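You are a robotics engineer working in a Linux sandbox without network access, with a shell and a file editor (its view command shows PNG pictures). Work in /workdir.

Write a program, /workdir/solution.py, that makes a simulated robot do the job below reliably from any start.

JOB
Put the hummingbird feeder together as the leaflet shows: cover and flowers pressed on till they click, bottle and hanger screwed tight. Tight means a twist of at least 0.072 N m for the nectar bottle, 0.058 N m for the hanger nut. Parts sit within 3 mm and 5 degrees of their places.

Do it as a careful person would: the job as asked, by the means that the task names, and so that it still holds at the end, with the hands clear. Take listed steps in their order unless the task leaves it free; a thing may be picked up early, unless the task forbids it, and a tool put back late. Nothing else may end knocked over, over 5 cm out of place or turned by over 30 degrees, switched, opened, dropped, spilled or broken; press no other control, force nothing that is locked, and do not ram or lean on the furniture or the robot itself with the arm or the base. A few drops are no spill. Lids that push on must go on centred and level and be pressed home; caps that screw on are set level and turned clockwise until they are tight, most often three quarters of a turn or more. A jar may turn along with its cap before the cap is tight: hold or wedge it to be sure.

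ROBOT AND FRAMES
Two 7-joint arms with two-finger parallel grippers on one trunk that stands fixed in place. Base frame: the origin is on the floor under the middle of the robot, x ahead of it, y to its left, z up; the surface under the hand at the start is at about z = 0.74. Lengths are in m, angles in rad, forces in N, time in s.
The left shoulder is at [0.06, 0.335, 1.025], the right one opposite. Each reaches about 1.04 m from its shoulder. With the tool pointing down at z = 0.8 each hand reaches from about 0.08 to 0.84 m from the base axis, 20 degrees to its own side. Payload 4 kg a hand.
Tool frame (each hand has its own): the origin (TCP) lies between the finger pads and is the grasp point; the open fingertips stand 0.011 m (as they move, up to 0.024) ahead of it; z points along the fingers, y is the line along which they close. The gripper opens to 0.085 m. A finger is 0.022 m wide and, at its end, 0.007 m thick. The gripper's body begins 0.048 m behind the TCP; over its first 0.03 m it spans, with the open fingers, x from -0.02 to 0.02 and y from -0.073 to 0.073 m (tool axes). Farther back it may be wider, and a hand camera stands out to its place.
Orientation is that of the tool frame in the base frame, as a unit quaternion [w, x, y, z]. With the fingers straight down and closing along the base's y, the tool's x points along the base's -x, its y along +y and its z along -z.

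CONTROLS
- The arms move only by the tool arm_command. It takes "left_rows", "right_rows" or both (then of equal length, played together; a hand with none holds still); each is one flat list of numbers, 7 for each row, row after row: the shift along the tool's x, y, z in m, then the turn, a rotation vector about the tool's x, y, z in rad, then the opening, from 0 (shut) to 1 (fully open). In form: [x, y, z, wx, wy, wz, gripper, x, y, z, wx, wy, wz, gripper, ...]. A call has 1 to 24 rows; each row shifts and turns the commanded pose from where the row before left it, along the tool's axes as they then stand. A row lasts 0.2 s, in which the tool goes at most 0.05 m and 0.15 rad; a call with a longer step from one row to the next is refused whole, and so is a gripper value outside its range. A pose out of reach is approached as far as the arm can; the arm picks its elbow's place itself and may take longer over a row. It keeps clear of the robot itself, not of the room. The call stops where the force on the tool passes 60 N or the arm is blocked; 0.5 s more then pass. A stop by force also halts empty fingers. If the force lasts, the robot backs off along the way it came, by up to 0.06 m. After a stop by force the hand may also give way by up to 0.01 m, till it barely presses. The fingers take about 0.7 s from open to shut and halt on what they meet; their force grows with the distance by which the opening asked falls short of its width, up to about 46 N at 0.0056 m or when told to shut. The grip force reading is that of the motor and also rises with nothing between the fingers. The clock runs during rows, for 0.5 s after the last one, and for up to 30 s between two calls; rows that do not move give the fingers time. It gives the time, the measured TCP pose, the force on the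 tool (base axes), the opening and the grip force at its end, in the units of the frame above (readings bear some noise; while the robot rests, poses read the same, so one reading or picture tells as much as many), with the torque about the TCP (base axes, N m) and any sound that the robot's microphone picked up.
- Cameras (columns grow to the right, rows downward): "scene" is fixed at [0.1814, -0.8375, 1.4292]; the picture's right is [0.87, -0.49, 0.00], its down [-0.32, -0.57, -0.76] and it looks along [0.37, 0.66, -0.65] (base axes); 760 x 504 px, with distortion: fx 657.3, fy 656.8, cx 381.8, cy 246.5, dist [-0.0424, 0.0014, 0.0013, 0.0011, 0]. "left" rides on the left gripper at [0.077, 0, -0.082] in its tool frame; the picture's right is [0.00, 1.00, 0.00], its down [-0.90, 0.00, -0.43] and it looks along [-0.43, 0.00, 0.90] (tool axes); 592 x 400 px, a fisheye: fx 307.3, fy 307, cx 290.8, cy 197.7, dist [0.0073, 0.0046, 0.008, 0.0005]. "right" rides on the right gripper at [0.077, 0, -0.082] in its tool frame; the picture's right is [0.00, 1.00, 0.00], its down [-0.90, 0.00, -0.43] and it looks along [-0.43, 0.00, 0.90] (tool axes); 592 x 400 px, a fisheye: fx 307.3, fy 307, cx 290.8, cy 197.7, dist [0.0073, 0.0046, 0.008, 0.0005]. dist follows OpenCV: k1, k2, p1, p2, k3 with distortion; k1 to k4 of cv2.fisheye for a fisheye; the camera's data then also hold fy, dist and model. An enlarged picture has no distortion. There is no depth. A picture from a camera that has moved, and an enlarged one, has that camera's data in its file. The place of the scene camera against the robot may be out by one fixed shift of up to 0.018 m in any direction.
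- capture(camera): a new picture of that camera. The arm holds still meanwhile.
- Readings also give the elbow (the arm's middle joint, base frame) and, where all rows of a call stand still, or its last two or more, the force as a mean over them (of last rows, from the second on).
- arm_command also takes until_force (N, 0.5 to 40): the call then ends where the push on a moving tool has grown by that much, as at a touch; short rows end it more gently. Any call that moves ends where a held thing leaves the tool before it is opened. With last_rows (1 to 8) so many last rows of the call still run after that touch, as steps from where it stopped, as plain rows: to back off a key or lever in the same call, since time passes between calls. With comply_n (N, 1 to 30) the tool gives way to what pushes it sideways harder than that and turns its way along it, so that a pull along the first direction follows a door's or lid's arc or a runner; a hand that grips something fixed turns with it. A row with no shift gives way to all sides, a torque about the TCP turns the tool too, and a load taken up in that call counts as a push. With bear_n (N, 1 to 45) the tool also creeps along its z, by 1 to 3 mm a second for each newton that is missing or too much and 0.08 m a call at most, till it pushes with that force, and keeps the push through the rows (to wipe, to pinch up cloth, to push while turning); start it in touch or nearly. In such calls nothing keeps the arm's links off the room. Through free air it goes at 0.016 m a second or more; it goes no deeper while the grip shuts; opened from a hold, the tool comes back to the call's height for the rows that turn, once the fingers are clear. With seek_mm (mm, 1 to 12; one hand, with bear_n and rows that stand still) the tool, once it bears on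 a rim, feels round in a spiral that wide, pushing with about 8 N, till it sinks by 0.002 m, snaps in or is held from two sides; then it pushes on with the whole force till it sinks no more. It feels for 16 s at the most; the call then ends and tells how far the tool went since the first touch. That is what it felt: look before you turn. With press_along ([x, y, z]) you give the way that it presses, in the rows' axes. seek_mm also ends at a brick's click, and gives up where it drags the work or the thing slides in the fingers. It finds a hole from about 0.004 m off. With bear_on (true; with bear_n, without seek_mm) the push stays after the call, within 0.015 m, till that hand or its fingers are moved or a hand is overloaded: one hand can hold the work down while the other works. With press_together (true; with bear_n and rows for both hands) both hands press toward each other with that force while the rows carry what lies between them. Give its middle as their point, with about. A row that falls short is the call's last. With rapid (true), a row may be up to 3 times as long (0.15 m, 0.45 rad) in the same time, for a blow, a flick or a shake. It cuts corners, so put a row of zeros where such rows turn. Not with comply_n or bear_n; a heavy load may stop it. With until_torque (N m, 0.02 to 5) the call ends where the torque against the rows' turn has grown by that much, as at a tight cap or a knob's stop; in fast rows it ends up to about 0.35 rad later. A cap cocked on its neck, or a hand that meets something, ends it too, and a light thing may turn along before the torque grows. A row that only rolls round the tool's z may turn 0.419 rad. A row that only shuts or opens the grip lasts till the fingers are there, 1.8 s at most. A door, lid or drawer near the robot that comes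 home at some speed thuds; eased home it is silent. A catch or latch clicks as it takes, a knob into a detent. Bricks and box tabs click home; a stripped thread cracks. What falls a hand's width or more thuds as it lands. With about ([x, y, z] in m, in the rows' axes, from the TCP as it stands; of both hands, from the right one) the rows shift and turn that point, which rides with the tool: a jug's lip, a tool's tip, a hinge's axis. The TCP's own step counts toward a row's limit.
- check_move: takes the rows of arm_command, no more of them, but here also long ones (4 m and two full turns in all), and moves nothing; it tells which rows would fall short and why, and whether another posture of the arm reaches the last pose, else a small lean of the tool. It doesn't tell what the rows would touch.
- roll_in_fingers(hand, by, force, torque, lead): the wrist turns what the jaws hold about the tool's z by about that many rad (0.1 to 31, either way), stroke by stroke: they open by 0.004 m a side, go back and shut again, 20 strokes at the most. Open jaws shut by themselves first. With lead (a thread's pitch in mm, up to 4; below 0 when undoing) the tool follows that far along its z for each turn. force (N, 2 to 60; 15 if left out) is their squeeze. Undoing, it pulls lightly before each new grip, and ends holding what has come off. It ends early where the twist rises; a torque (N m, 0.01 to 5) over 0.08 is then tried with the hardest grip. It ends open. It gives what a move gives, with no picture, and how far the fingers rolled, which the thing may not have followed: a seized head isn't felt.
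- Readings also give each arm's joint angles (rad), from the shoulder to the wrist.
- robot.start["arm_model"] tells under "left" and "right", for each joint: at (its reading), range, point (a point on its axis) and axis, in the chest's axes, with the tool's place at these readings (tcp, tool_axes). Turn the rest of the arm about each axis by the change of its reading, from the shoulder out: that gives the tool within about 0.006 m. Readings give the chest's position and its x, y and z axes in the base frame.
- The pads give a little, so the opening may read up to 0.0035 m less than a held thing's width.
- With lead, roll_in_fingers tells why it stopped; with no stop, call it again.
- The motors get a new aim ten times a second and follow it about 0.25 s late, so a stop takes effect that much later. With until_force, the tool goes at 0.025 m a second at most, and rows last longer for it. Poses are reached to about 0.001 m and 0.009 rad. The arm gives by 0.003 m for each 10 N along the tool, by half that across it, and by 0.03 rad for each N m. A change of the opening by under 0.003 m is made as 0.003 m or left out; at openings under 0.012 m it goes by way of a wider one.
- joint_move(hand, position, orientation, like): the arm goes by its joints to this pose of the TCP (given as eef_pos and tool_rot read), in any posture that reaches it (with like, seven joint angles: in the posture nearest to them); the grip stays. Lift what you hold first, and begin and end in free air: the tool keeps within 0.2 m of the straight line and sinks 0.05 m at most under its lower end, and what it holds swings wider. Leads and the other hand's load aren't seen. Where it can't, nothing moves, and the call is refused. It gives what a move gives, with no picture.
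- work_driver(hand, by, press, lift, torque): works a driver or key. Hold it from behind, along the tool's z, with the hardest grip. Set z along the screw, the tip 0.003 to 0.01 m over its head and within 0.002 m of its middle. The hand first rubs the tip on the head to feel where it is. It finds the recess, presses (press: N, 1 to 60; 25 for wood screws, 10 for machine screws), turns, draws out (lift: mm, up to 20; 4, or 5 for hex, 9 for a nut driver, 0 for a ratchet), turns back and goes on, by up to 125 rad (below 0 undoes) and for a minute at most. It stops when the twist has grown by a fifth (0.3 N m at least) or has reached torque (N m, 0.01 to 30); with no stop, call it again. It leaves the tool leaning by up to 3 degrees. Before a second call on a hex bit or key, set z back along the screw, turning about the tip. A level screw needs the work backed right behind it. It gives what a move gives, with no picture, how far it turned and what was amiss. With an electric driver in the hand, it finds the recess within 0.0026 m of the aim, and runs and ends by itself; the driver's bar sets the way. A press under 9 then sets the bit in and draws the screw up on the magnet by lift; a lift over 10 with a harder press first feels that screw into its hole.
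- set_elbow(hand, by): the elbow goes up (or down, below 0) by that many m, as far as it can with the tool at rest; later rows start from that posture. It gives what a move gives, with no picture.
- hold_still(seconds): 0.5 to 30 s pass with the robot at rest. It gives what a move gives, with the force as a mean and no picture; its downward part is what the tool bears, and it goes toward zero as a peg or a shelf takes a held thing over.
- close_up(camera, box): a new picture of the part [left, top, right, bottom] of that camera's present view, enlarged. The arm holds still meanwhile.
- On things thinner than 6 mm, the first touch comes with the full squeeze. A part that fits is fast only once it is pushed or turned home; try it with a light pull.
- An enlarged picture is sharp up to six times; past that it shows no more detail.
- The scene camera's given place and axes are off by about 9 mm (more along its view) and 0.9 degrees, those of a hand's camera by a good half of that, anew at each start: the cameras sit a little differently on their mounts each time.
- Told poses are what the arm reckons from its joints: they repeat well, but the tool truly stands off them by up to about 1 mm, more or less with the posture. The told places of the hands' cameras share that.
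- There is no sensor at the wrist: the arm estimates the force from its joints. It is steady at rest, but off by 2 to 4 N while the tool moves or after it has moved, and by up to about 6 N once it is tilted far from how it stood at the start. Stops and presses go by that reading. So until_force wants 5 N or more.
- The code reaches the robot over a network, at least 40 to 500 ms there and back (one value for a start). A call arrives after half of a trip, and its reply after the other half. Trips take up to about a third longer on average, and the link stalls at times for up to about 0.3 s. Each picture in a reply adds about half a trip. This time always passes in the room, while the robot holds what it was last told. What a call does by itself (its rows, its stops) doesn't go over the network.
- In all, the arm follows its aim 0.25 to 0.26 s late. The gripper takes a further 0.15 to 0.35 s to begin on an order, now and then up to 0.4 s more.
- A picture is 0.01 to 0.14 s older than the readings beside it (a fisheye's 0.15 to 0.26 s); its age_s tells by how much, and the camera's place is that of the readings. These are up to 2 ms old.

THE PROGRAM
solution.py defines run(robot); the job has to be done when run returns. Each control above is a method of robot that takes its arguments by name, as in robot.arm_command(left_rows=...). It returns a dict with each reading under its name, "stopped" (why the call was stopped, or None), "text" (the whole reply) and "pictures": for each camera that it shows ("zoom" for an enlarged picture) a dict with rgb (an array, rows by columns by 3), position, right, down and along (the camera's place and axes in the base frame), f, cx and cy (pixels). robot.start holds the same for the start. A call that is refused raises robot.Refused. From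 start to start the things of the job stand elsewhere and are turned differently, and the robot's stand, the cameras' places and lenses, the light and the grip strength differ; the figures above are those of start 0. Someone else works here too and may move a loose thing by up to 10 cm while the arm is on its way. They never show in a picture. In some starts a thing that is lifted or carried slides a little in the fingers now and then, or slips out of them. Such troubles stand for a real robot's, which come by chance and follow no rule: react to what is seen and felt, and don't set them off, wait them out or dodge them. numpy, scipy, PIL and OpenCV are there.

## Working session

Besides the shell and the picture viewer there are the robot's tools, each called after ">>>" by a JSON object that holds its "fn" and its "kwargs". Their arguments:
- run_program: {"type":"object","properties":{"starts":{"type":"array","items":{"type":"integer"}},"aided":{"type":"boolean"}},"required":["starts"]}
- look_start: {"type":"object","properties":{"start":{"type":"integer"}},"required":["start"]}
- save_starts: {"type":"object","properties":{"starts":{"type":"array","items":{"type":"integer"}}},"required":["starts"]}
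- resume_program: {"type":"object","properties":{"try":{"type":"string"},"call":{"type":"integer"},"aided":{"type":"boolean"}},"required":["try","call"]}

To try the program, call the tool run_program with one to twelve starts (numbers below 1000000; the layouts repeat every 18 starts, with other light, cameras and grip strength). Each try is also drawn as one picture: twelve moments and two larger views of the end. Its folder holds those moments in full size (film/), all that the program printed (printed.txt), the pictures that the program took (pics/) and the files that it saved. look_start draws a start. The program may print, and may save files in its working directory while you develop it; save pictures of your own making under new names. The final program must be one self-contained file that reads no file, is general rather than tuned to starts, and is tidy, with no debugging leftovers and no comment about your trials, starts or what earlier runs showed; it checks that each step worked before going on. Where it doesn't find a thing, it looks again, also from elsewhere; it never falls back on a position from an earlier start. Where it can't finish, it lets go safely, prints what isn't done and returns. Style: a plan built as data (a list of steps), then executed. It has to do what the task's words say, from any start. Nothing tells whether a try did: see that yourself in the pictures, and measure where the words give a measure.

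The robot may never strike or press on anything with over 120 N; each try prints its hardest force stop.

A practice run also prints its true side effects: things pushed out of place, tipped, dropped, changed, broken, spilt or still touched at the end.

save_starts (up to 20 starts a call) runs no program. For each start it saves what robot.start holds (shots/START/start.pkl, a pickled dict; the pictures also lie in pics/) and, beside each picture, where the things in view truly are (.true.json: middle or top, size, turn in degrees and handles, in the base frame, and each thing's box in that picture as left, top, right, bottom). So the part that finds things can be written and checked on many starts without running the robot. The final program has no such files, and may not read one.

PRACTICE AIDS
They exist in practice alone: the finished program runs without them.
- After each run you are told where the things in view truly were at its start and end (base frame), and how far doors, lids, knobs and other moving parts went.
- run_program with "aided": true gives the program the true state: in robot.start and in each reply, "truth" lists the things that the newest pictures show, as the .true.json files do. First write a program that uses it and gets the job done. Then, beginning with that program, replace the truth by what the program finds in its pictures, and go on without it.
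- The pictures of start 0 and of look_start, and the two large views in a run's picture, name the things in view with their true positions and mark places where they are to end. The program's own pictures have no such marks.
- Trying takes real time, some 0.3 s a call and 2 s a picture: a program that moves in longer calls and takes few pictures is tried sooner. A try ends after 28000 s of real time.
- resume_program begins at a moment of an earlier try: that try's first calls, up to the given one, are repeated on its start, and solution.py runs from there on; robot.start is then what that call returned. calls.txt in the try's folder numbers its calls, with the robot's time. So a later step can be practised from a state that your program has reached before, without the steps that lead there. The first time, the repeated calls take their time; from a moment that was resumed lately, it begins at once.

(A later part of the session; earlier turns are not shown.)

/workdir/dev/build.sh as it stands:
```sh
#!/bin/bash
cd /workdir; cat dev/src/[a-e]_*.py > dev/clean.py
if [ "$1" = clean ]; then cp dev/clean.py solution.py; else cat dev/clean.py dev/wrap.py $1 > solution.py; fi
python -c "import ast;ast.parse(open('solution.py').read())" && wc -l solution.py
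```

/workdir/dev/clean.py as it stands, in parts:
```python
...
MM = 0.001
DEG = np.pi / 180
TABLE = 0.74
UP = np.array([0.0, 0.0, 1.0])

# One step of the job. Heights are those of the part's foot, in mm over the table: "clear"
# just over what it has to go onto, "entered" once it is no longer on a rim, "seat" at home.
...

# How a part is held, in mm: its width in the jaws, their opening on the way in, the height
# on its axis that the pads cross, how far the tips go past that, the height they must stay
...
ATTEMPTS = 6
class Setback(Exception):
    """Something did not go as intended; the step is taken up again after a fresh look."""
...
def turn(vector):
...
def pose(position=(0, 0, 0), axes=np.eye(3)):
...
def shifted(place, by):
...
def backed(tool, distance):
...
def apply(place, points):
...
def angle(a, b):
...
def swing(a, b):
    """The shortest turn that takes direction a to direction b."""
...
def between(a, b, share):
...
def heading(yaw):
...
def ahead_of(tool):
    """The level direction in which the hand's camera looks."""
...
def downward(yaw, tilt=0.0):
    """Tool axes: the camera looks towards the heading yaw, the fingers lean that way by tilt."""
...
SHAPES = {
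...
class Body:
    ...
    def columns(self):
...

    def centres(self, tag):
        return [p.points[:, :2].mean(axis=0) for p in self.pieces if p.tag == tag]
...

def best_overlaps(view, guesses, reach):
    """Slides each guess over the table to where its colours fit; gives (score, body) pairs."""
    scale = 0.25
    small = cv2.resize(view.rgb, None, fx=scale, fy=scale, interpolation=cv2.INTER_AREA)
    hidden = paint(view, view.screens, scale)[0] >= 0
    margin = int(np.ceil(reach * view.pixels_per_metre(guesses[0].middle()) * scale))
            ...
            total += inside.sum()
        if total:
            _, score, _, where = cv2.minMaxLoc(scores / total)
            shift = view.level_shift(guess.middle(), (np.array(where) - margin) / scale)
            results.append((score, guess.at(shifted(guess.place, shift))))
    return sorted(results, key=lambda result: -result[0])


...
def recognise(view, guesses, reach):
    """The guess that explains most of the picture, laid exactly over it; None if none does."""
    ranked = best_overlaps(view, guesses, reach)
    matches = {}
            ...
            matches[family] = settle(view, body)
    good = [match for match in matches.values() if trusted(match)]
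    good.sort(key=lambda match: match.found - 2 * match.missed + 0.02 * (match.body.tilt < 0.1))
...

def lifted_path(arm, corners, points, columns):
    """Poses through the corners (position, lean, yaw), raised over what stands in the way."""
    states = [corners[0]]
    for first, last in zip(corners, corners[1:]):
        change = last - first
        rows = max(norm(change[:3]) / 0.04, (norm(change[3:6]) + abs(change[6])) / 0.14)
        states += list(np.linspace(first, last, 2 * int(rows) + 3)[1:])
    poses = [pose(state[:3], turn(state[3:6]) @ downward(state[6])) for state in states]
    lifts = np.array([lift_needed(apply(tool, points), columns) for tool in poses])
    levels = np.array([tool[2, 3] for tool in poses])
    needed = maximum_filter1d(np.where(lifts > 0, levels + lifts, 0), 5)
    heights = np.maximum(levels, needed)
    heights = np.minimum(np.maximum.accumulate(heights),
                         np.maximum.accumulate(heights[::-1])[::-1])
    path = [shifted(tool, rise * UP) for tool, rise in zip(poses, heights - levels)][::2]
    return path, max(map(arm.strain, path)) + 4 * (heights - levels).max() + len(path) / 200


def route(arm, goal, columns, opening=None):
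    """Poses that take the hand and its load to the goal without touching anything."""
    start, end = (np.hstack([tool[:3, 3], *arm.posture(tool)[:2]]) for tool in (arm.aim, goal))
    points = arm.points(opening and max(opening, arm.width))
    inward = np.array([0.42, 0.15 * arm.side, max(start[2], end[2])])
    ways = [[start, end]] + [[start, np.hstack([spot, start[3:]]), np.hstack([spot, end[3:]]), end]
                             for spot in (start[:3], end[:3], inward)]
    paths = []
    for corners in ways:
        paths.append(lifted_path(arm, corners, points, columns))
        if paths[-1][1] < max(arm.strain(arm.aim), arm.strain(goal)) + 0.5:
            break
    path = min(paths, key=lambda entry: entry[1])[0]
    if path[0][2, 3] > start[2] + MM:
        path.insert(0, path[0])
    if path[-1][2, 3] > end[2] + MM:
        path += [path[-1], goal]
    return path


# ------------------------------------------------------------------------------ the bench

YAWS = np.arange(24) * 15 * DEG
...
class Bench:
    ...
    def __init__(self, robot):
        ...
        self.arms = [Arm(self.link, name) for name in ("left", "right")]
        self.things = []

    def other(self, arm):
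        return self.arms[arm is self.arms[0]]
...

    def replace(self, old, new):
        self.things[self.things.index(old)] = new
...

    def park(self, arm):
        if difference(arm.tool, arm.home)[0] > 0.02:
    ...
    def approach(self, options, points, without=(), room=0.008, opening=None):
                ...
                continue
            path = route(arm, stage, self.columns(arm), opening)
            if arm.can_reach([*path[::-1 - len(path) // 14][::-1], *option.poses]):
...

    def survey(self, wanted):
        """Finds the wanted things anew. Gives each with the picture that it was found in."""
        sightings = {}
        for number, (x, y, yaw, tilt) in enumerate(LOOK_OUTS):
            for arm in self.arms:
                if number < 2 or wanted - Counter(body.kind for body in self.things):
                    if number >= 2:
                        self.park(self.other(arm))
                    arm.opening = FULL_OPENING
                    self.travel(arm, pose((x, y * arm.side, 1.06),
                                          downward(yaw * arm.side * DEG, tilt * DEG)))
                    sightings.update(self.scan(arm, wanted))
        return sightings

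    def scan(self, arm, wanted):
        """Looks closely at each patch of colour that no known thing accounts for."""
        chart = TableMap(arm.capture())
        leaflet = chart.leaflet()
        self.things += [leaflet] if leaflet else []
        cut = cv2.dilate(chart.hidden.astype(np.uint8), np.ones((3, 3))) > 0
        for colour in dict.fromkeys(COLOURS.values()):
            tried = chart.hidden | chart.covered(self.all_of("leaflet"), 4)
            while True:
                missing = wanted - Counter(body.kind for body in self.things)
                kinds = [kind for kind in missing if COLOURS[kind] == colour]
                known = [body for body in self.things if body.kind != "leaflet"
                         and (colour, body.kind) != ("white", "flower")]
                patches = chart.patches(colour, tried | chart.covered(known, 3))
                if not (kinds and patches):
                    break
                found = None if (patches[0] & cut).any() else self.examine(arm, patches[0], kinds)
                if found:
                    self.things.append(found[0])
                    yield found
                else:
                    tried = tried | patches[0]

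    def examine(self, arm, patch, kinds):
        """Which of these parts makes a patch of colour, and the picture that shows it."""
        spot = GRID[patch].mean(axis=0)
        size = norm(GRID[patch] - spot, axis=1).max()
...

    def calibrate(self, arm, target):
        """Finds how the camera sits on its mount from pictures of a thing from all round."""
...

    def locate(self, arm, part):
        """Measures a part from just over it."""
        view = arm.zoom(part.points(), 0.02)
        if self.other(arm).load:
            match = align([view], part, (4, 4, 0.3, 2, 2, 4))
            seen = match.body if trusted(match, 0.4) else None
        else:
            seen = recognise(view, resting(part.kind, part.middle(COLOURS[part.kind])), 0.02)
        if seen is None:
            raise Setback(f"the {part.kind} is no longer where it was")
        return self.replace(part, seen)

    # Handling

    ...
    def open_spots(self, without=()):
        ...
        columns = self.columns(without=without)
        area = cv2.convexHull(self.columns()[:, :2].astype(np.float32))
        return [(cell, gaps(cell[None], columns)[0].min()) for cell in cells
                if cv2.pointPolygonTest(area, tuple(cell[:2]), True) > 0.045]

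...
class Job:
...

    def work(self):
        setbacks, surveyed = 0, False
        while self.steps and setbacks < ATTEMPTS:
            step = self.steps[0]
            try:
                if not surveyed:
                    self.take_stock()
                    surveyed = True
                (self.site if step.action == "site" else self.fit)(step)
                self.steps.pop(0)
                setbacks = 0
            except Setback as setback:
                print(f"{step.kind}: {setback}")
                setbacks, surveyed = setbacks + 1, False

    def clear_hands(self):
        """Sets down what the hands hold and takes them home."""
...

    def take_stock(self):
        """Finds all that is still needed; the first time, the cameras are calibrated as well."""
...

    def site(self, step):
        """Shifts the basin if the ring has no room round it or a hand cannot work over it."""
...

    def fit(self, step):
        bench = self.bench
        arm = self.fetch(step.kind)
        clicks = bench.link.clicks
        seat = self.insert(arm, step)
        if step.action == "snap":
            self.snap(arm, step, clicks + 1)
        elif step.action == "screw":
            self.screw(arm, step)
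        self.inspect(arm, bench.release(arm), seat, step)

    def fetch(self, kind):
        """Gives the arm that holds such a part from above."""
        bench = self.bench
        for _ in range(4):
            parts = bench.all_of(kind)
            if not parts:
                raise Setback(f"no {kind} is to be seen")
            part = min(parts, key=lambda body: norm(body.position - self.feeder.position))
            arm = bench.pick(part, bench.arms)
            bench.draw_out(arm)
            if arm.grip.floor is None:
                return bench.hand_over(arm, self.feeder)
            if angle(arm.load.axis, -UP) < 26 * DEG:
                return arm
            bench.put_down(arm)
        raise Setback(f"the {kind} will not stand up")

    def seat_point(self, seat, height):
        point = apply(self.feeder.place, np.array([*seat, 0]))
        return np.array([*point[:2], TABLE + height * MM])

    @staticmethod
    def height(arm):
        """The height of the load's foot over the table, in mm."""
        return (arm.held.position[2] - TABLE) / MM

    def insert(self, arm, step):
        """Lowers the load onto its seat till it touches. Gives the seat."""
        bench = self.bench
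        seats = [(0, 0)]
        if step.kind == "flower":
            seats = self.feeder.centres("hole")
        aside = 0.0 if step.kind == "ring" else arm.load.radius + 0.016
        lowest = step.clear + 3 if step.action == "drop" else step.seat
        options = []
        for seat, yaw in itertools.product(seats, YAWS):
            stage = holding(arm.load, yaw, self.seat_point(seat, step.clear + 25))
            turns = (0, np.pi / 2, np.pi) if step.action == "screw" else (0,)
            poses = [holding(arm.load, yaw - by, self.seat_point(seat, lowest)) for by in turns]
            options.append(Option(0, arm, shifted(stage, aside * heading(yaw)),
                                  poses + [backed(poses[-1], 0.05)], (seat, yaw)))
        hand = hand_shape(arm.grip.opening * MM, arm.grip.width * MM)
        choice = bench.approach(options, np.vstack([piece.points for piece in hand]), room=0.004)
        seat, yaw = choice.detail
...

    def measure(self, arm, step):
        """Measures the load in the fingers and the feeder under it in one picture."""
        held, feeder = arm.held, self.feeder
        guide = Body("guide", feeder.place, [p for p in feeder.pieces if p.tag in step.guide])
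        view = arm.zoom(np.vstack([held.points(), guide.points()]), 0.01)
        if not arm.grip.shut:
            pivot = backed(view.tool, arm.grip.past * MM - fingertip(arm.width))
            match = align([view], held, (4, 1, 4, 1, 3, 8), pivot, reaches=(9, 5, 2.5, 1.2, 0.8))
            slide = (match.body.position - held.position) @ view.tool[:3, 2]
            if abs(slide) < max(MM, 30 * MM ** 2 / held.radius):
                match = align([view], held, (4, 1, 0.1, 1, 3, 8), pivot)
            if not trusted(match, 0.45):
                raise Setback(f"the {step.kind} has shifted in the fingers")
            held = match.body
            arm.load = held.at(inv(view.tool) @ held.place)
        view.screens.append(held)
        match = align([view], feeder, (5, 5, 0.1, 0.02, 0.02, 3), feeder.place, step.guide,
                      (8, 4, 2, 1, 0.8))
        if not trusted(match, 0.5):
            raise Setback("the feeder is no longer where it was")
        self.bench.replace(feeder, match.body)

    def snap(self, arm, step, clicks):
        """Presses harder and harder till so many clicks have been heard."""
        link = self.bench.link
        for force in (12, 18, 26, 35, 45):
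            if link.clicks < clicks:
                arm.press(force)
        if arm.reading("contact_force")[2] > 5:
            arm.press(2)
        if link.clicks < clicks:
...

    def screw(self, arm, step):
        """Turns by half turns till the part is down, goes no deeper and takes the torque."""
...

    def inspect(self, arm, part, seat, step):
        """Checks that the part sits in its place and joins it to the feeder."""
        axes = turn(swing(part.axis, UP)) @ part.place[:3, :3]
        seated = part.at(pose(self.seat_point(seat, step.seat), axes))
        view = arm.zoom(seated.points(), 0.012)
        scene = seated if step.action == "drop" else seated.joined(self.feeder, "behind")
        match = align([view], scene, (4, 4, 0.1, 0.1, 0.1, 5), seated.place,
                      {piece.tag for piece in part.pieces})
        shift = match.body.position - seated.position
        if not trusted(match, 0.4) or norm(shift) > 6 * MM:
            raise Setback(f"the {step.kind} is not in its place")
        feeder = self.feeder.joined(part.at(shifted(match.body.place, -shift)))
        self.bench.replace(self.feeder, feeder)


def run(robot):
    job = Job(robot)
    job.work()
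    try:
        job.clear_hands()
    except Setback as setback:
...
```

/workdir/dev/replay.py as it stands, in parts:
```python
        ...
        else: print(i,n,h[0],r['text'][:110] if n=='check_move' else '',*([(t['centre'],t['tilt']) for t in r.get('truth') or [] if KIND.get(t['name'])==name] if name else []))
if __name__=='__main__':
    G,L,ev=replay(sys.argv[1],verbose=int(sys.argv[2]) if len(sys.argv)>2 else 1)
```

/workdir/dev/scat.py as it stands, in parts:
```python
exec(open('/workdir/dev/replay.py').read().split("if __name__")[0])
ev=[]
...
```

>>> {"fn": "run_program", "kwargs": {"starts": [2], "aided": true}}

```text
start 2: the program ran to its end; ended at 278 s after 275 calls; force stops 0; side effects: none; picture: runs/024_start2/film.png
truly, at the start (base frame, m): feeder basin middle [0.541, -0.005, 0.754], turned -94.0 degrees; perch ring middle [0.579, 0.225, 0.747], turned 174.0 degrees; bottle seal middle [0.346, -0.025, 0.744], turned 4.0 degrees; rain guard middle [0.59, -0.389, 0.757], turned 22.0 degrees; ant moat middle [0.426, 0.071, 0.75], turned 155.0 degrees; basin cover middle [0.609, -0.181, 0.756], turned -101.0 degrees; feeder flower middle [0.407, -0.078, 0.751], turned -64.0 degrees; feeder flower middle [0.488, -0.122, 0.751], turned 97.0 degrees; feeder flower middle [0.405, -0.412, 0.751], turned 96.0 degrees; feeder flower middle [0.661, -0.017, 0.751], turned 88.0 degrees; feeder flower middle [0.349, -0.078, 0.751], turned -2.0 degrees; feeder flower middle [0.437, -0.142, 0.751], turned -129.0 degrees; nectar bottle middle [0.39, 0.266, 0.769], turned 98.0 degrees; hanger nut middle [0.713, 0.422, 0.748], turned -159.0 degrees; flower holder middle [0.435, -0.245, 0.749], turned -90.0 degrees; leaflet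 middle [0.827, -0.033, 0.873], turned -86.0 degrees
truly, at the end (base frame, m): feeder basin middle [0.538, -0.004, 0.754], turned -95.0 degrees; perch ring middle [0.538, -0.004, 0.753], turned 165.0 degrees; bottle seal middle [0.346, -0.025, 0.744], turned 4.0 degrees; rain guard middle [0.59, -0.389, 0.757], turned 22.0 degrees; ant moat middle [0.426, 0.071, 0.75], turned 155.0 degrees; basin cover middle [0.538, -0.004, 0.777], turned -105.0 degrees; feeder flower middle [0.527, -0.047, 0.772], turned -48.0 degrees; feeder flower middle [0.495, -0.016, 0.772], turned 97.0 degrees; feeder flower middle [0.405, -0.412, 0.751], turned 96.0 degrees; feeder flower middle [0.582, 0.008, 0.772], turned 82.0 degrees; feeder flower middle [0.328, -0.171, 0.751], turned 40.0 degrees; feeder flower middle [0.55, 0.04, 0.772], turned -135.0 degrees; nectar bottle middle [0.39, 0.266, 0.769], turned 98.0 degrees; hanger nut middle [0.713, 0.422, 0.748], turned -159.0 degrees; flower holder middle [0.435, -0.245, 0.749], turned -90.0 degrees
flower: the fingers missed the flower
Not done: flower, flower, seal, bottle, guard, moat, nut
calls 275 time 277.7
```

```bash
cd /workdir; cat > /tmp/r.py <<'E'
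exec(open('/workdir/dev/replay.py').read().split("if __name__")[0])
G,L,ev=replay('024_start2',verbose=0)
n=[e['n'] for e in ev if e['who']=='locate'][-1]
for e in ev:
    if e['n']==n: print(e['line'])
calls(L,n-6,n+6,'flower')
show(G,L,ev,[n],cols=1,size=500)
E
python /tmp/r.py; cat runs/024_start2/printed.txt | tail -5
```

```text
>>> [272] flower: the fingers missed the flower
log ends
268 locate flower [ 0.349 -0.078  0.74 ] tilt 0.0 moved [ 0.2  0.1 -0. ] fit 105/0 err [ 0.4 -0.2  0.2] tilt 0
268 locate flower [ 0.349 -0.092  0.744] tilt 47.9 moved [0.5 2.2 0.6] fit 90/14 err [ 0.3 -5.6  0.4] tilt 0
268 locate flower [ 0.348 -0.083  0.762] tilt 180.0 moved [0.2 1.2 0. ] fit 40/43 err [-0.8 -4.8  0. ] tilt 0
262  r 2  550.7 36.8 848.5 F 1 -1 -1 w 35.2  
264 close_up r  ([0.527, -0.047, 0.772], 0) ([0.495, -0.016, 0.772], 0) ([0.405, -0.412, 0.751], 0) ([0.582, 0.008, 0.772], 0) ([0.349, -0.078, 0.751], 0) ([0.55, 0.04, 0.772], 0)
266  r 7  347.0 -79.8 836.7 F 2 0 -2 w 35.2  
268 close_up r  ([0.527, -0.047, 0.772], 0) ([0.495, -0.016, 0.772], 0) ([0.405, -0.412, 0.751], 0) ([0.582, 0.008, 0.772], 0) ([0.349, -0.078, 0.751], 0) ([0.55, 0.04, 0.772], 0)
270  r 2  349.1 -77.8 836.9 F 1 0 0 w 35.2  
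271  r 2 until_f=10 349.5 -78.7 776.8 F 0 -1 0 w 35.2  
272  r 1  349.5 -78.7 776.9 F 0 -1 0 w 0.0  
273  l 1  381.9 460.4 1060.1 F 1 0 0 w 28.1  
flower: the fingers missed the flower
Not done: flower, flower, seal, bottle, guard, moat, nut
calls 275 time 277.7
```

View /tmp/m.png

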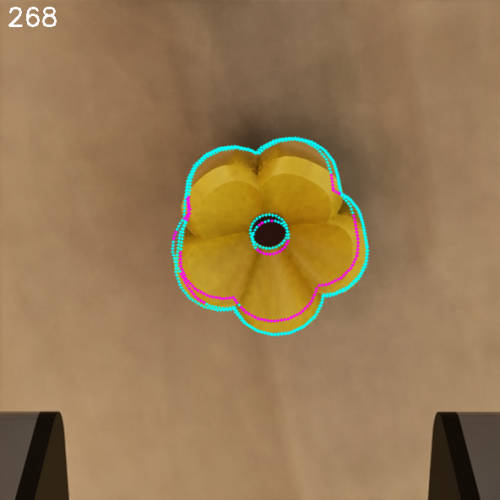

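```bash
cd /workdir; cat > /tmp/e.py <<'E'
exec(open('/workdir/dev/ed.py').read())
# ---- plan
between('''# One step of the job.''','''# How a part is held''','''# One step of the job. The part is aimed by the "guide" features of the feeder, which it sees
# from "aside" mm beside its seat. The heights are those of its foot, in mm over the table:
# "clear" on the rim of what it goes onto, "entered" once it is past that, "seat" at home.
# "twist" is the torque that counts as tight.
Step = namedtuple("Step", "action kind guide aside clear entered seat twist", defaults=[None] * 6)

PLAN = [
    Step("site", "basin"),
    Step("rest", "ring", ("basin",), 0, 28, 11, 6),
    Step("snap", "cover", ("basin", "perch"), 80, 28, 25, 21),
    *[Step("snap", "flower", ("hole", "dot"), 5, 31.2, 27, 21)] * 6,
    Step("drop", "seal", ("dot",), 20, 52.5, 56, 32),
    Step("screw", "bottle", ("dot",), 45, 52.5, 50.5, 40, 0.072),
    Step("rest", "guard", ("rod",), 72, 204, 147, 142),
    Step("rest", "moat", ("rod",), 38, 204, 181, 176),
    Step("screw", "nut", ("rod",), 20, 204, 203, 196, 0.058),
]

''')
sub('''    def centres(self, tag):''','''    def spun(self, by):
        return self.at(self.place @ pose(axes=turn(by * UP)))

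    def centred(self, point):
        return self.at(shifted(self.place, point - self.middle()))

    def only(self, keep):
        return Body(self.kind, self.place, list(filter(keep, self.pieces)))

    def centres(self, tag):''')
# ---- vision
sub('''def best_overlaps(view, guesses, reach):
    """Slides each guess over the table to where its colours fit; gives (score, body) pairs."""
''','''def follow(view, body, slack, pivot):
    """Aligns a body, but keeps its height along the pivot's z unless its size speaks against it."""
    match = align([view], body, slack, pivot, reaches=(9, 5, 2.5, 1.2, 0.8))
    slide = (match.body.position - body.position) @ pivot[:3, 2]
    if abs(slide) < max(MM, 30 * MM ** 2 / body.radius):
        match = align([view], body, (*slack[:2], 0.1, *slack[3:]), pivot, reaches=(9, 5, 2.5, 1.2, 0.8))
    return match


def overlaps(view, guesses, reach, known=()):
    """Slides each guess over the table to where its colours fit; gives (score, body) pairs."""
''')
sub('hidden = paint(view, view.screens, scale)[0] >= 0','hidden = paint(view, [*known, *view.screens], scale)[0] >= 0')
sub('''        if total:
            _, score, _, where = cv2.minMaxLoc(scores / total)
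            shift = view.level_shift(guess.middle(), (np.array(where) - margin) / scale)
            results.append((score, guess.at(shifted(guess.place, shift))))
    return sorted(results, key=lambda result: -result[0])
''','''        _, score, _, where = cv2.minMaxLoc(scores / total) if total else (0, 0, 0, (0, 0))
        shift = view.level_shift(guess.middle(), (np.array(where) - margin) / scale)
        results.append((score, guess.at(shifted(guess.place, shift))))
    return results


def best_first(scored):
    return sorted(scored, key=lambda entry: -entry[0])


def best_spin(view, body, reach):
    """The body slid and turned about its own axis to where its colours fit best."""
    period = PERIODS.get(body.kind, 1) if body.pieces is SHAPES[body.kind] else 360
    return best_first(overlaps(view, [body.spun(by * DEG) for by in range(0, period, 6)],
                               reach))[0][1]


def best_match(matches, share=0.6):
    """The body of the trusted match that explains most, an upright one in case of doubt."""
    good = [(match.found - 2 * match.missed + 0.02 * (match.body.tilt < 0.1), match.body)
            for match in matches if trusted(match, share)]
    return best_first(good)[0][1] if good else None
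''')
sub('ranked = best_overlaps(view, guesses, reach)','ranked = best_first(overlaps(view, guesses, reach))')
between('''    good = [match for match in matches.values()''','''CELL =''','''    return best_match(matches.values())


def attitudes(kind):
    """A part in all the attitudes in which it may have fallen."""
    wide = kind in ("ring", "cover", "guard")
    step = 8 if wide or kind == "bottle" else 20
    return [Body(kind, pose(axes=turn(tilt * heading(yaw)))).spun(spin * DEG)
            for tilt in np.arange(0, 45 if wide else 181, step) * DEG
            for yaw in np.linspace(0, 2 * np.pi, 1 + int(360 / step * np.sin(tilt)), False)
            for spin in ((0, 45, 90, 135) if kind == "nut" else (0,))]


def crossing(views, points):
    """The point nearest to the lines of sight to these points, and how far they miss it."""
    rays = [point - view.camera[:3, 3] for view, point in zip(views, points)]
    across = [np.eye(3) - np.outer(ray, ray) / (ray @ ray) for ray in rays]
    centre = np.linalg.solve(sum(across) + 1e-3 * np.eye(3),
                             sum(a @ p for a, p in zip(across, points)) + 1e-3 * points[0])
    return centre, norm(across[0] @ (points[0] - centre))


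def recognise_astray(views, kind, spot, reach, known, hints):
    """A part in any attitude and at any height, from two pictures; None if it is not there."""
    guesses = attitudes(kind)
    for sample, span in ((guesses[::3], reach), (guesses, 0.015)):
        sample, scored = [guess.centred(spot) for guess in sample], []
        for pair in zip(*(overlaps(view, sample, span, known) for view in views)):
            centre, miss = crossing(views, [body.middle() for _, body in pair])
            scored.append((pair[0][0] + pair[1][0] - miss / 0.03, pair[0][1].centred(centre)))
        ranked = [body for _, body in best_first(scored)]
        spot = ranked[0].middle()
    tried, matches = [], []
    for body in ranked:
        if len(tried) < 6 and all(angle(body.axis, other.axis) > 12 * DEG for other in tried):
            tried.append(body)
    for body in [*tried, *hints]:
        body = align(views, body, (6, 6, 6, 10, 10, 10), reaches=(9, 5)).body
        body = body.at(pose(body.position, best_spin(views[0], body, 0.002).place[:3, :3]))
        match = align(views, body, (6, 6, 6, 10, 10, 10), reaches=(6, 3, 2, 1.2, 0.8))
        if match.body.bottom > TABLE - 3 * MM:
            matches.append(match)
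    return best_match(matches, 0.55)


''')
# ---- routes
between('''def lifted_path''',None,'''def lifted_path(arm, corners, points, columns):
    """Poses through the corners (position, lean, yaw), raised over what stands in the way.

    They come with a cost for strain, for length and for carrying a load high or over things.
    """
    states = [corners[0]]
    for first, last in zip(corners, corners[1:]):
        change = last - first
        rows = max(norm(change[:3]) / 0.04, (norm(change[3:6]) + abs(change[6])) / 0.14)
        states += list(np.linspace(first, last, 2 * int(rows) + 3)[1:])
    poses = [pose(state[:3], turn(state[3:6]) @ downward(state[6])) for state in states]
    lifts = np.array([lift_needed(apply(tool, points), columns) for tool in poses])
    levels = np.array([tool[2, 3] for tool in poses])
    needed = maximum_filter1d(np.where(lifts > 0, levels + lifts, 0), 5)
    heights = np.maximum(levels, needed)
    heights = np.minimum(np.maximum.accumulate(heights),
                         np.maximum.accumulate(heights[::-1])[::-1])
    path = [shifted(tool, rise * UP) for tool, rise in zip(poses, heights - levels)][::2]
    cost = max(map(arm.strain, path)) + len(path) / 100
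    if not arm.load:
        return path, cost + 4 * (heights - levels).max()
    middles = np.array([apply(tool, arm.load.middle()) for tool in poses])
    under = np.where(gaps(middles, columns)[0] < 0.01, columns[:, 3] - TABLE, 0)
    return path, cost + 2 * under.max(axis=1, initial=0).sum() + 0.3 * (heights - levels.min()).sum()


def route(arm, goal, columns, opening=None, detours=()):
    """Poses that take the hand and its load to the goal without touching anything."""
    start, end = (np.hstack([tool[:3, 3], *arm.posture(tool)[:2]]) for tool in (arm.aim, goal))
    points = arm.points(opening and max(opening, arm.width))
    inward = np.array([0.42, 0.15 * arm.side, max(start[2], end[2])])
    ways = [[start, end]] + [[start, np.hstack([spot, start[3:]]), np.hstack([spot, end[3:]]), end]
                             for spot in (start[:3], end[:3], inward)]
    for spot in detours:
        before, after = norm(spot[:2] - start[:2]), norm(end[:2] - spot[:2])
        corner = (start * after + end * before) / (before + after)
        ways.append([start, np.hstack([spot[:2], min(start[2], end[2]), corner[3:]]), end])
    paths = []
    for corners in ways:
        paths.append(lifted_path(arm, corners, points, columns))
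        if paths[-1][1] < max(arm.strain(arm.aim), arm.strain(goal)) + (0.2 if arm.load else 0.6):
            break
    path = min(paths, key=lambda entry: entry[1])[0]
    if path[0][2, 3] > start[2] + MM:
        path.insert(0, path[0])
    if path[-1][2, 3] > end[2] + MM:
        path += [path[-1], goal]
    return path


''')
# ---- bench
sub('''        self.things = []

''','''        self.things, self.charts = [], []
        self.area = np.zeros((0, 1, 2), np.float32)

''')
sub('''    def replace(self, old, new):''','''    def missing(self, wanted):
        return wanted - Counter(body.kind for body in self.things)

    def inside(self, spot):
        """How far a spot lies inside the area over which things have been seen to stand."""
        return cv2.pointPolygonTest(self.area, tuple(map(float, spot[:2])), True)

    def replace(self, old, new):''')
sub('''    def park(self, arm):''','''    def detours(self, arm):
        """Spots over the table by which a load can be taken round the feeder."""
        if not arm.load or arm.grip.rim:
            return []
        around = [feeder.position + (0.115 + arm.load.radius) * heading(yaw)
                  for feeder in self.all_of("basin") for yaw in YAWS[::2]]
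        return [spot for spot in around if self.inside(spot) > 0]

    def park(self, arm):''')
sub('path = route(arm, stage, self.columns(arm), opening)','path = route(arm, stage, self.columns(arm), opening, self.detours(arm))')
between('''    def survey(self, wanted):''','''    def calibrate''','''    def survey(self, wanted):
        """Finds the wanted things anew. Gives each with the picture that it was found in."""
        sightings, self.charts = {}, []
        for number, (x, y, yaw, tilt) in enumerate(LOOK_OUTS):
            for arm in self.arms:
                if number < 2 or self.missing(wanted):
                    if number >= 2:
                        self.park(self.other(arm))
                    arm.opening = FULL_OPENING
                    self.travel(arm, pose((x, y * arm.side, 1.06),
                                          downward(yaw * arm.side * DEG, tilt * DEG)))
                    sightings.update(self.scan(arm, wanted))
        standing = self.columns()[:, None, :2].astype(np.float32)
        if len(standing):
            self.area = cv2.convexHull(np.vstack([self.area, standing]))
        return sightings

    def scan(self, arm, wanted):
        """Looks closely at each patch of colour that no known thing accounts for."""
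        chart = TableMap(arm.capture())
        self.charts.append(chart)
        leaflet = chart.leaflet()
        self.things += [leaflet] if leaflet else []
        cut = cv2.dilate(chart.hidden.astype(np.uint8), np.ones((3, 3))) > 0
        for colour in dict.fromkeys(COLOURS.values()):
            tried = chart.hidden | chart.covered(self.all_of("leaflet"), 4)
            while True:
                kinds = [kind for kind in self.missing(wanted) if COLOURS[kind] == colour]
                known = [body for body in self.things if body.kind != "leaflet"
                         and (colour, body.kind) != ("white", "flower")]
                patches = chart.patches(colour, tried | chart.covered(known, 3))
                if not (kinds and patches):
                    break
                found = None if (patches[0] & cut).any() else self.examine(arm, patches[0], kinds)
                if found:
                    self.things.append(found[0])
                    yield found
                else:
                    tried = tried | patches[0]

    def examine(self, arm, patch, kinds):
        """Which of these parts makes a patch of colour, and the picture that shows it."""
        spot = GRID[patch].mean(axis=0)
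        size = norm(GRID[patch] - spot, axis=1).max()
        if size > 3 * max(Body(kind, np.eye(4)).radius for kind in kinds):
            return None
        view = arm.zoom(GRID[patch], 0.1 if "bottle" in kinds and size < 0.06 else 0.03)
        guesses = [guess for kind in kinds for guess in resting(kind, spot)]
        body = recognise(view, guesses, max(0.03, 0.6 * size))
        if body is None or self.has_twin(body) or any(
                norm((body.middle() - other.position)[:2]) < 0.6 * other.radius
                for other in self.all_of("basin") + self.all_of("holder")):
            return None
        return body, view

    def has_twin(self, body):
        return any(norm(body.middle() - twin.middle()) < 0.015 for twin in self.all_of(body.kind))

    def showing(self, colour):
        """What the known things show of a colour."""
        shown = [body.only(lambda p: p.colour in (colour, "glass") or p.tag == "leaflet")
                 for body in self.things]
        return [body for body in shown if body.pieces]

    def leads(self, kind):
        """Spots where the survey saw a part's colour on or among other things, likeliest first."""
        colour, seen = COLOURS[kind], []
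        for chart in self.charts:
            for patch in chart.patches(colour, chart.hidden | chart.covered(self.showing(colour), 3)):
                spot = GRID[patch].mean(axis=0)
                size = norm(GRID[patch] - spot, axis=1).max()
                if size < 4 * Body(kind, np.eye(4)).radius and self.inside(spot) > -0.12:
                    seen.append((patch.sum(), spot))
        leads = []
        for _, spot in best_first((sum(area for area, other in seen if norm(other - spot) < 0.03), spot)
                                  for _, spot in seen):
            if all(norm(spot - other) > 0.05 for other in leads):
                leads.append(spot)
        return leads[:3]

    def look_from(self, point, distances, slants, arms, cost=lambda yaw: 0):
        """Takes a camera to where it sees a point from such a distance and slant."""
        options = [Option(cost(yaw) + rank / 10, arm, vantage(point, yaw, distance, slant * DEG))
                   for rank, (distance, slant) in enumerate(itertools.product(distances, slants))
                   for yaw in YAWS for arm in arms]
        return self.approach(options, arms[0].points(FULL_OPENING), room=0.04,
                             opening=FULL_OPENING).arm

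    def search(self, kind, spot, reach, hints=()):
        """Looks from two sides for a part that may lie any way, also on other things."""
        margin = reach + Body(kind, np.eye(4)).radius
        spot, distances = spot + 0.01 * UP, (0.22 + margin / 2, 0.3 + margin / 2)
        arm = self.look_from(spot, distances, (22, 12, 32), self.arms)
        views, first = [arm.zoom(spot[None], margin)], ahead_of(arm.tool)
        self.look_from(spot, distances, (22, 12, 32), [arm],
                       lambda yaw: 2 * max(-0.5, heading(yaw) @ first))
        views.append(arm.zoom(spot[None], margin))
        body = recognise_astray(views, kind, spot, reach, self.showing(COLOURS[kind]), hints)
        if body and not self.has_twin(body):
            self.things.append(body)

''')
between('''    def locate(self''','''    # Handling''','''    def locate(self, arm, part):
        """Measures a part from just over it."""
        view, seen = arm.zoom(part.points(), 0.02), None
        if part.bottom < TABLE + 3 * MM:
            seen = recognise(view, resting(part.kind, part.middle(COLOURS[part.kind])), 0.02)
        seen = seen or best_match([follow(view, part, (4, 4, 4, 3, 3, 4), pose(part.middle()))], 0.4)
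        if seen is None:
            raise Setback(f"the {part.kind} is no longer where it was")
        return self.replace(part, seen)

''')
sub('''        area = cv2.convexHull(self.columns()[:, :2].astype(np.float32))
''','')
sub('''                if cv2.pointPolygonTest(area, tuple(cell[:2]), True) > 0.045]''','''                if self.inside(cell) > 0.045]''')
# ---- job
between('''    def work(self):''','''    def clear_hands''','''    def work(self):
        setbacks, surveyed = 0, False
        while self.steps and setbacks < ATTEMPTS:
            step = self.steps[0]
            try:
                if not surveyed:
                    self.take_stock(step)
                    surveyed = True
                (self.site if step.action == "site" else self.fit)(step)
                self.steps.pop(0)
                setbacks = self.bench.link.clicks = 0
            except Setback as setback:
                print(f"{step.kind}: {setback}")
                setbacks, surveyed = setbacks + 1, False

''')
between('''    def take_stock(self):''','''    def site''','''    def take_stock(self, step):
        """Finds all that is still needed; the first time, the cameras are calibrated as well."""
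        bench = self.bench
        if bench.things:
            self.clear_hands()
        for arm in bench.arms:
            arm.swing_home()
        wanted = Counter([later.kind for later in self.steps] + ["holder"]) | Counter(["basin"])
        if step.action != "site":
            self.find_feeder()
        bench.things = bench.all_of("leaflet")[-4:] + [self.feeder] * (step.action != "site")
        sightings = bench.survey(wanted)
        for arm in bench.arms:
            if not arm.eye.calibrated:
                bench.replace(self.feeder, bench.calibrate(arm, self.feeder))
                for body, view in sightings.items():
                    if view.eye is arm.eye and body in bench.things:
                        bench.replace(body, recognise(view, resting(
                            body.kind, body.middle(COLOURS[body.kind])), 0.015) or body)
        for kind in bench.missing(wanted):
            if kind == step.kind and step.seat:
                hints = [Body(kind, pose(self.seat_point(seat, step.seat)))
                         for seat in self.seats(step)]
                bench.search(kind, self.seat_point((0, 0), step.seat), 0.075, hints)
            for spot in bench.leads(kind):
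                if kind in bench.missing(wanted):
                    bench.search(kind, spot, 0.04)

    def find_feeder(self):
        """Finds the partly built feeder again, where it stood or else near that place."""
        bench, feeder = self.bench, self.feeder
        for slants in ((20, 10), (40, 30)):
            arm = bench.look_from(feeder.position, (0.42, 0.5), slants, bench.arms)
            view = arm.zoom(feeder.points(), 0.11)
            seen = best_match([settle(view, best_spin(view, best_spin(view, feeder, 0.11), 0.02)),
                               settle(view, feeder)], 0.3)
            if seen:
                return bench.replace(feeder, seen)
        raise Setback("the feeder is not to be seen")

''')
sub('''        bench.things = bench.all_of("leaflet")[-4:] + [self.feeder] * (step.action != "site")
''','''        bench.things = bench.all_of("leaflet")[-4:] + kept
''')
sub('''        if step.action != "site":
            self.find_feeder()
''','''        kept = [] if step.action == "site" else [self.find_feeder()]
''')
between('''    def fit(self, step):''','''    def seat_point''','''    def fit(self, step):
        """Brings a part to its seat, unless a setback has left one there, and fastens it."""
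        bench = self.bench
        parts = sorted(bench.all_of(step.kind),
                       key=lambda body: norm(body.position - self.feeder.position))
        if not parts:
            raise Setback(f"no {step.kind} is to be seen")
        seated = [(part, seat) for part in parts for seat in self.seats(step)
                  if norm((part.position - self.seat_point(seat, 0))[:2]) < 4 * MM
                  and part.position[2] < TABLE + (step.entered + 1) * MM and part.tilt < 8 * DEG]
        if seated:
            part, seat = seated[0]
            if step.action in ("rest", "drop") or bench.link.clicks > 0:
                bench.things.remove(part)
                return self.join(part, seat, step)
            arm = bench.pick(part, bench.arms)
        else:
            arm = self.fetch(parts[0])
            seat = self.insert(arm, step)
        if step.action == "snap":
            self.snap(arm, step)
        elif step.action == "screw":
            self.screw(arm, step)
        self.inspect(arm, bench.release(arm), seat, step)

    def fetch(self, part):
        """Gives the arm that holds the part from above, after standing it up if need be."""
        bench = self.bench
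        for _ in range(4):
            arm = bench.pick(part, bench.arms)
            bench.draw_out(arm)
            if arm.grip.floor is None:
                return bench.hand_over(arm, self.feeder)
            if angle(arm.load.axis, -UP) < 26 * DEG:
                return arm
            part = bench.put_down(arm)
        raise Setback(f"the {part.kind} will not stand up")

    def seats(self, step):
        return self.feeder.centres("hole") if step.kind == "flower" else [(0, 0)]

''')
between('''        seats = [(0, 0)]
''','''        hand = hand_shape(arm.grip.opening * MM, arm.grip.width * MM)
        choice''','''        lowest = step.clear + 3 if step.action == "drop" else step.seat
        options = []
        for seat, yaw in itertools.product(self.seats(step), YAWS):
            stage = holding(arm.load, yaw, self.seat_point(seat, step.clear + 25))
            turns = (0, np.pi / 2, np.pi) if step.action == "screw" else (0,)
            poses = [holding(arm.load, yaw - by, self.seat_point(seat, lowest)) for by in turns]
            options.append(Option(0, arm, shifted(stage, step.aside * MM * heading(yaw)),
                                  poses + [backed(poses[-1], 0.05)], (seat, yaw)))
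''')
between('''    def measure(self''','''    def screw''','''    def measure(self, arm, step):
        """Measures the load in the fingers and the feeder under it in one picture."""
        feeder = self.feeder
        guide = feeder.only(lambda piece: piece.tag in step.guide)
        view, held = arm.zoom(np.vstack([arm.held.points(), guide.points()]), 0.01), arm.held
        if not arm.grip.shut:
            pivot = backed(view.tool, arm.grip.past * MM - fingertip(arm.width))
            held = best_match([follow(view, held, (4, 1, 4, 1, 3, 8), pivot)], 0.45)
            if held is None:
                raise Setback(f"the {step.kind} has shifted in the fingers")
            arm.load = held.at(inv(view.tool) @ held.place)
        view.screens.append(held)
        match = align([view], feeder, (5, 5, 0.1, 0.02, 0.02, 3), feeder.place, step.guide,
                      (8, 4, 2, 1, 0.8))
        if not trusted(match, 0.5):
            raise Setback("the feeder is no longer where it was")
        self.bench.replace(feeder, match.body)

    def snap(self, arm, step):
        """Presses harder and harder till the part has clicked."""
        link = self.bench.link
        for force in (12, 18, 26, 35, 45):
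            if link.clicks < 1:
                arm.press(force)
        if arm.reading("contact_force")[2] > 5:
            arm.press(2)
        if link.clicks < 1:
            raise Setback(f"the {step.kind} does not click")

''')
between('''    def inspect(self''','''def run''','''    def inspect(self, arm, part, seat, step):
        """Checks in a picture that the part that was let go sits in its place."""
        seated = self.seated(part, seat, step)
        view = arm.zoom(seated.points(), 0.012)
        scene = seated if step.action == "drop" else seated.joined(self.feeder, "behind")
        match = align([view], scene, (4, 4, 0.1, 0.1, 0.1, 5), seated.place,
                      {piece.tag for piece in part.pieces})
        if not trusted(match, 0.4) or norm(match.body.position - seated.position) > 6 * MM:
            raise Setback(f"the {step.kind} is not in its place")
        self.join(part.at(match.body.place), seat, step)

    def seated(self, part, seat, step):
        return part.at(pose(self.seat_point(seat, step.seat),
                            turn(swing(part.axis, UP)) @ part.place[:3, :3]))

    def join(self, part, seat, step):
        self.bench.replace(self.feeder, self.feeder.joined(self.seated(part, seat, step)))


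''')
E
python /tmp/e.py; echo "ATTEMPTS=3" > /tmp/three.py; dev/build.sh /tmp/three.py; python -m pyflakes dev/clean.py 2>&1 | head
```

```text
1640 solution.py
python3.13: No module named pyflakes
```

>>> {"fn": "run_program", "kwargs": {"starts": [2], "aided": true}}

```text
start 2: the program ran to its end; ended at 652 s after 590 calls; force stops 0; side effects: none; picture: runs/025_start2/film.png
truly, at the start (base frame, m): feeder basin middle [0.541, -0.005, 0.754], turned -94.0 degrees; perch ring middle [0.579, 0.225, 0.747], turned 174.0 degrees; bottle seal middle [0.346, -0.025, 0.744], turned 4.0 degrees; rain guard middle [0.59, -0.389, 0.757], turned 22.0 degrees; ant moat middle [0.426, 0.071, 0.75], turned 155.0 degrees; basin cover middle [0.609, -0.181, 0.756], turned -101.0 degrees; feeder flower middle [0.407, -0.078, 0.751], turned -64.0 degrees; feeder flower middle [0.488, -0.122, 0.751], turned 97.0 degrees; feeder flower middle [0.405, -0.412, 0.751], turned 96.0 degrees; feeder flower middle [0.661, -0.017, 0.751], turned 88.0 degrees; feeder flower middle [0.349, -0.078, 0.751], turned -2.0 degrees; feeder flower middle [0.437, -0.142, 0.751], turned -129.0 degrees; nectar bottle middle [0.39, 0.266, 0.769], turned 98.0 degrees; hanger nut middle [0.713, 0.422, 0.748], turned -159.0 degrees; flower holder middle [0.435, -0.245, 0.749], turned -90.0 degrees; leaflet middle [0.827, -0.033, 0.873], turned -86.0 degrees
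truly, at the end (base frame, m): feeder basin middle [0.537, -0.006, 0.754], turned -93.0 degrees; perch ring middle [0.536, -0.005, 0.753], turned 166.0 degrees; bottle seal middle [0.536, -0.006, 0.776], turned 0.0 degrees; rain guard middle [0.59, -0.389, 0.757], turned 22.0 degrees; ant moat middle [0.426, 0.071, 0.75], turned 155.0 degrees; basin cover middle [0.537, -0.006, 0.777], turned -104.0 degrees; feeder flower middle [0.526, -0.05, 0.772], turned -76.0 degrees; feeder flower middle [0.504, 0.025, 0.772], turned 112.0 degrees; feeder flower middle [0.58, 0.007, 0.772], turned 96.0 degrees; feeder flower middle [0.569, -0.037, 0.772], turned 82.0 degrees; feeder flower middle [0.493, -0.018, 0.772], turned -66.0 degrees; feeder flower middle [0.547, 0.038, 0.772], turned -119.0 degrees; nectar bottle middle [0.49, 0.22, 0.822], turned -87.0 degrees; hanger nut middle [0.713, 0.422, 0.748], turned -159.0 degrees; flower holder middle [0.435, -0.245, 0.749], turned -90.0 degrees
bottle: the bottle has shifted in the fingers
bottle: no bottle is to be seen
bottle: the bottle has shifted in the fingers
Not done: bottle, guard, moat, nut
calls 590 time 651.8
```

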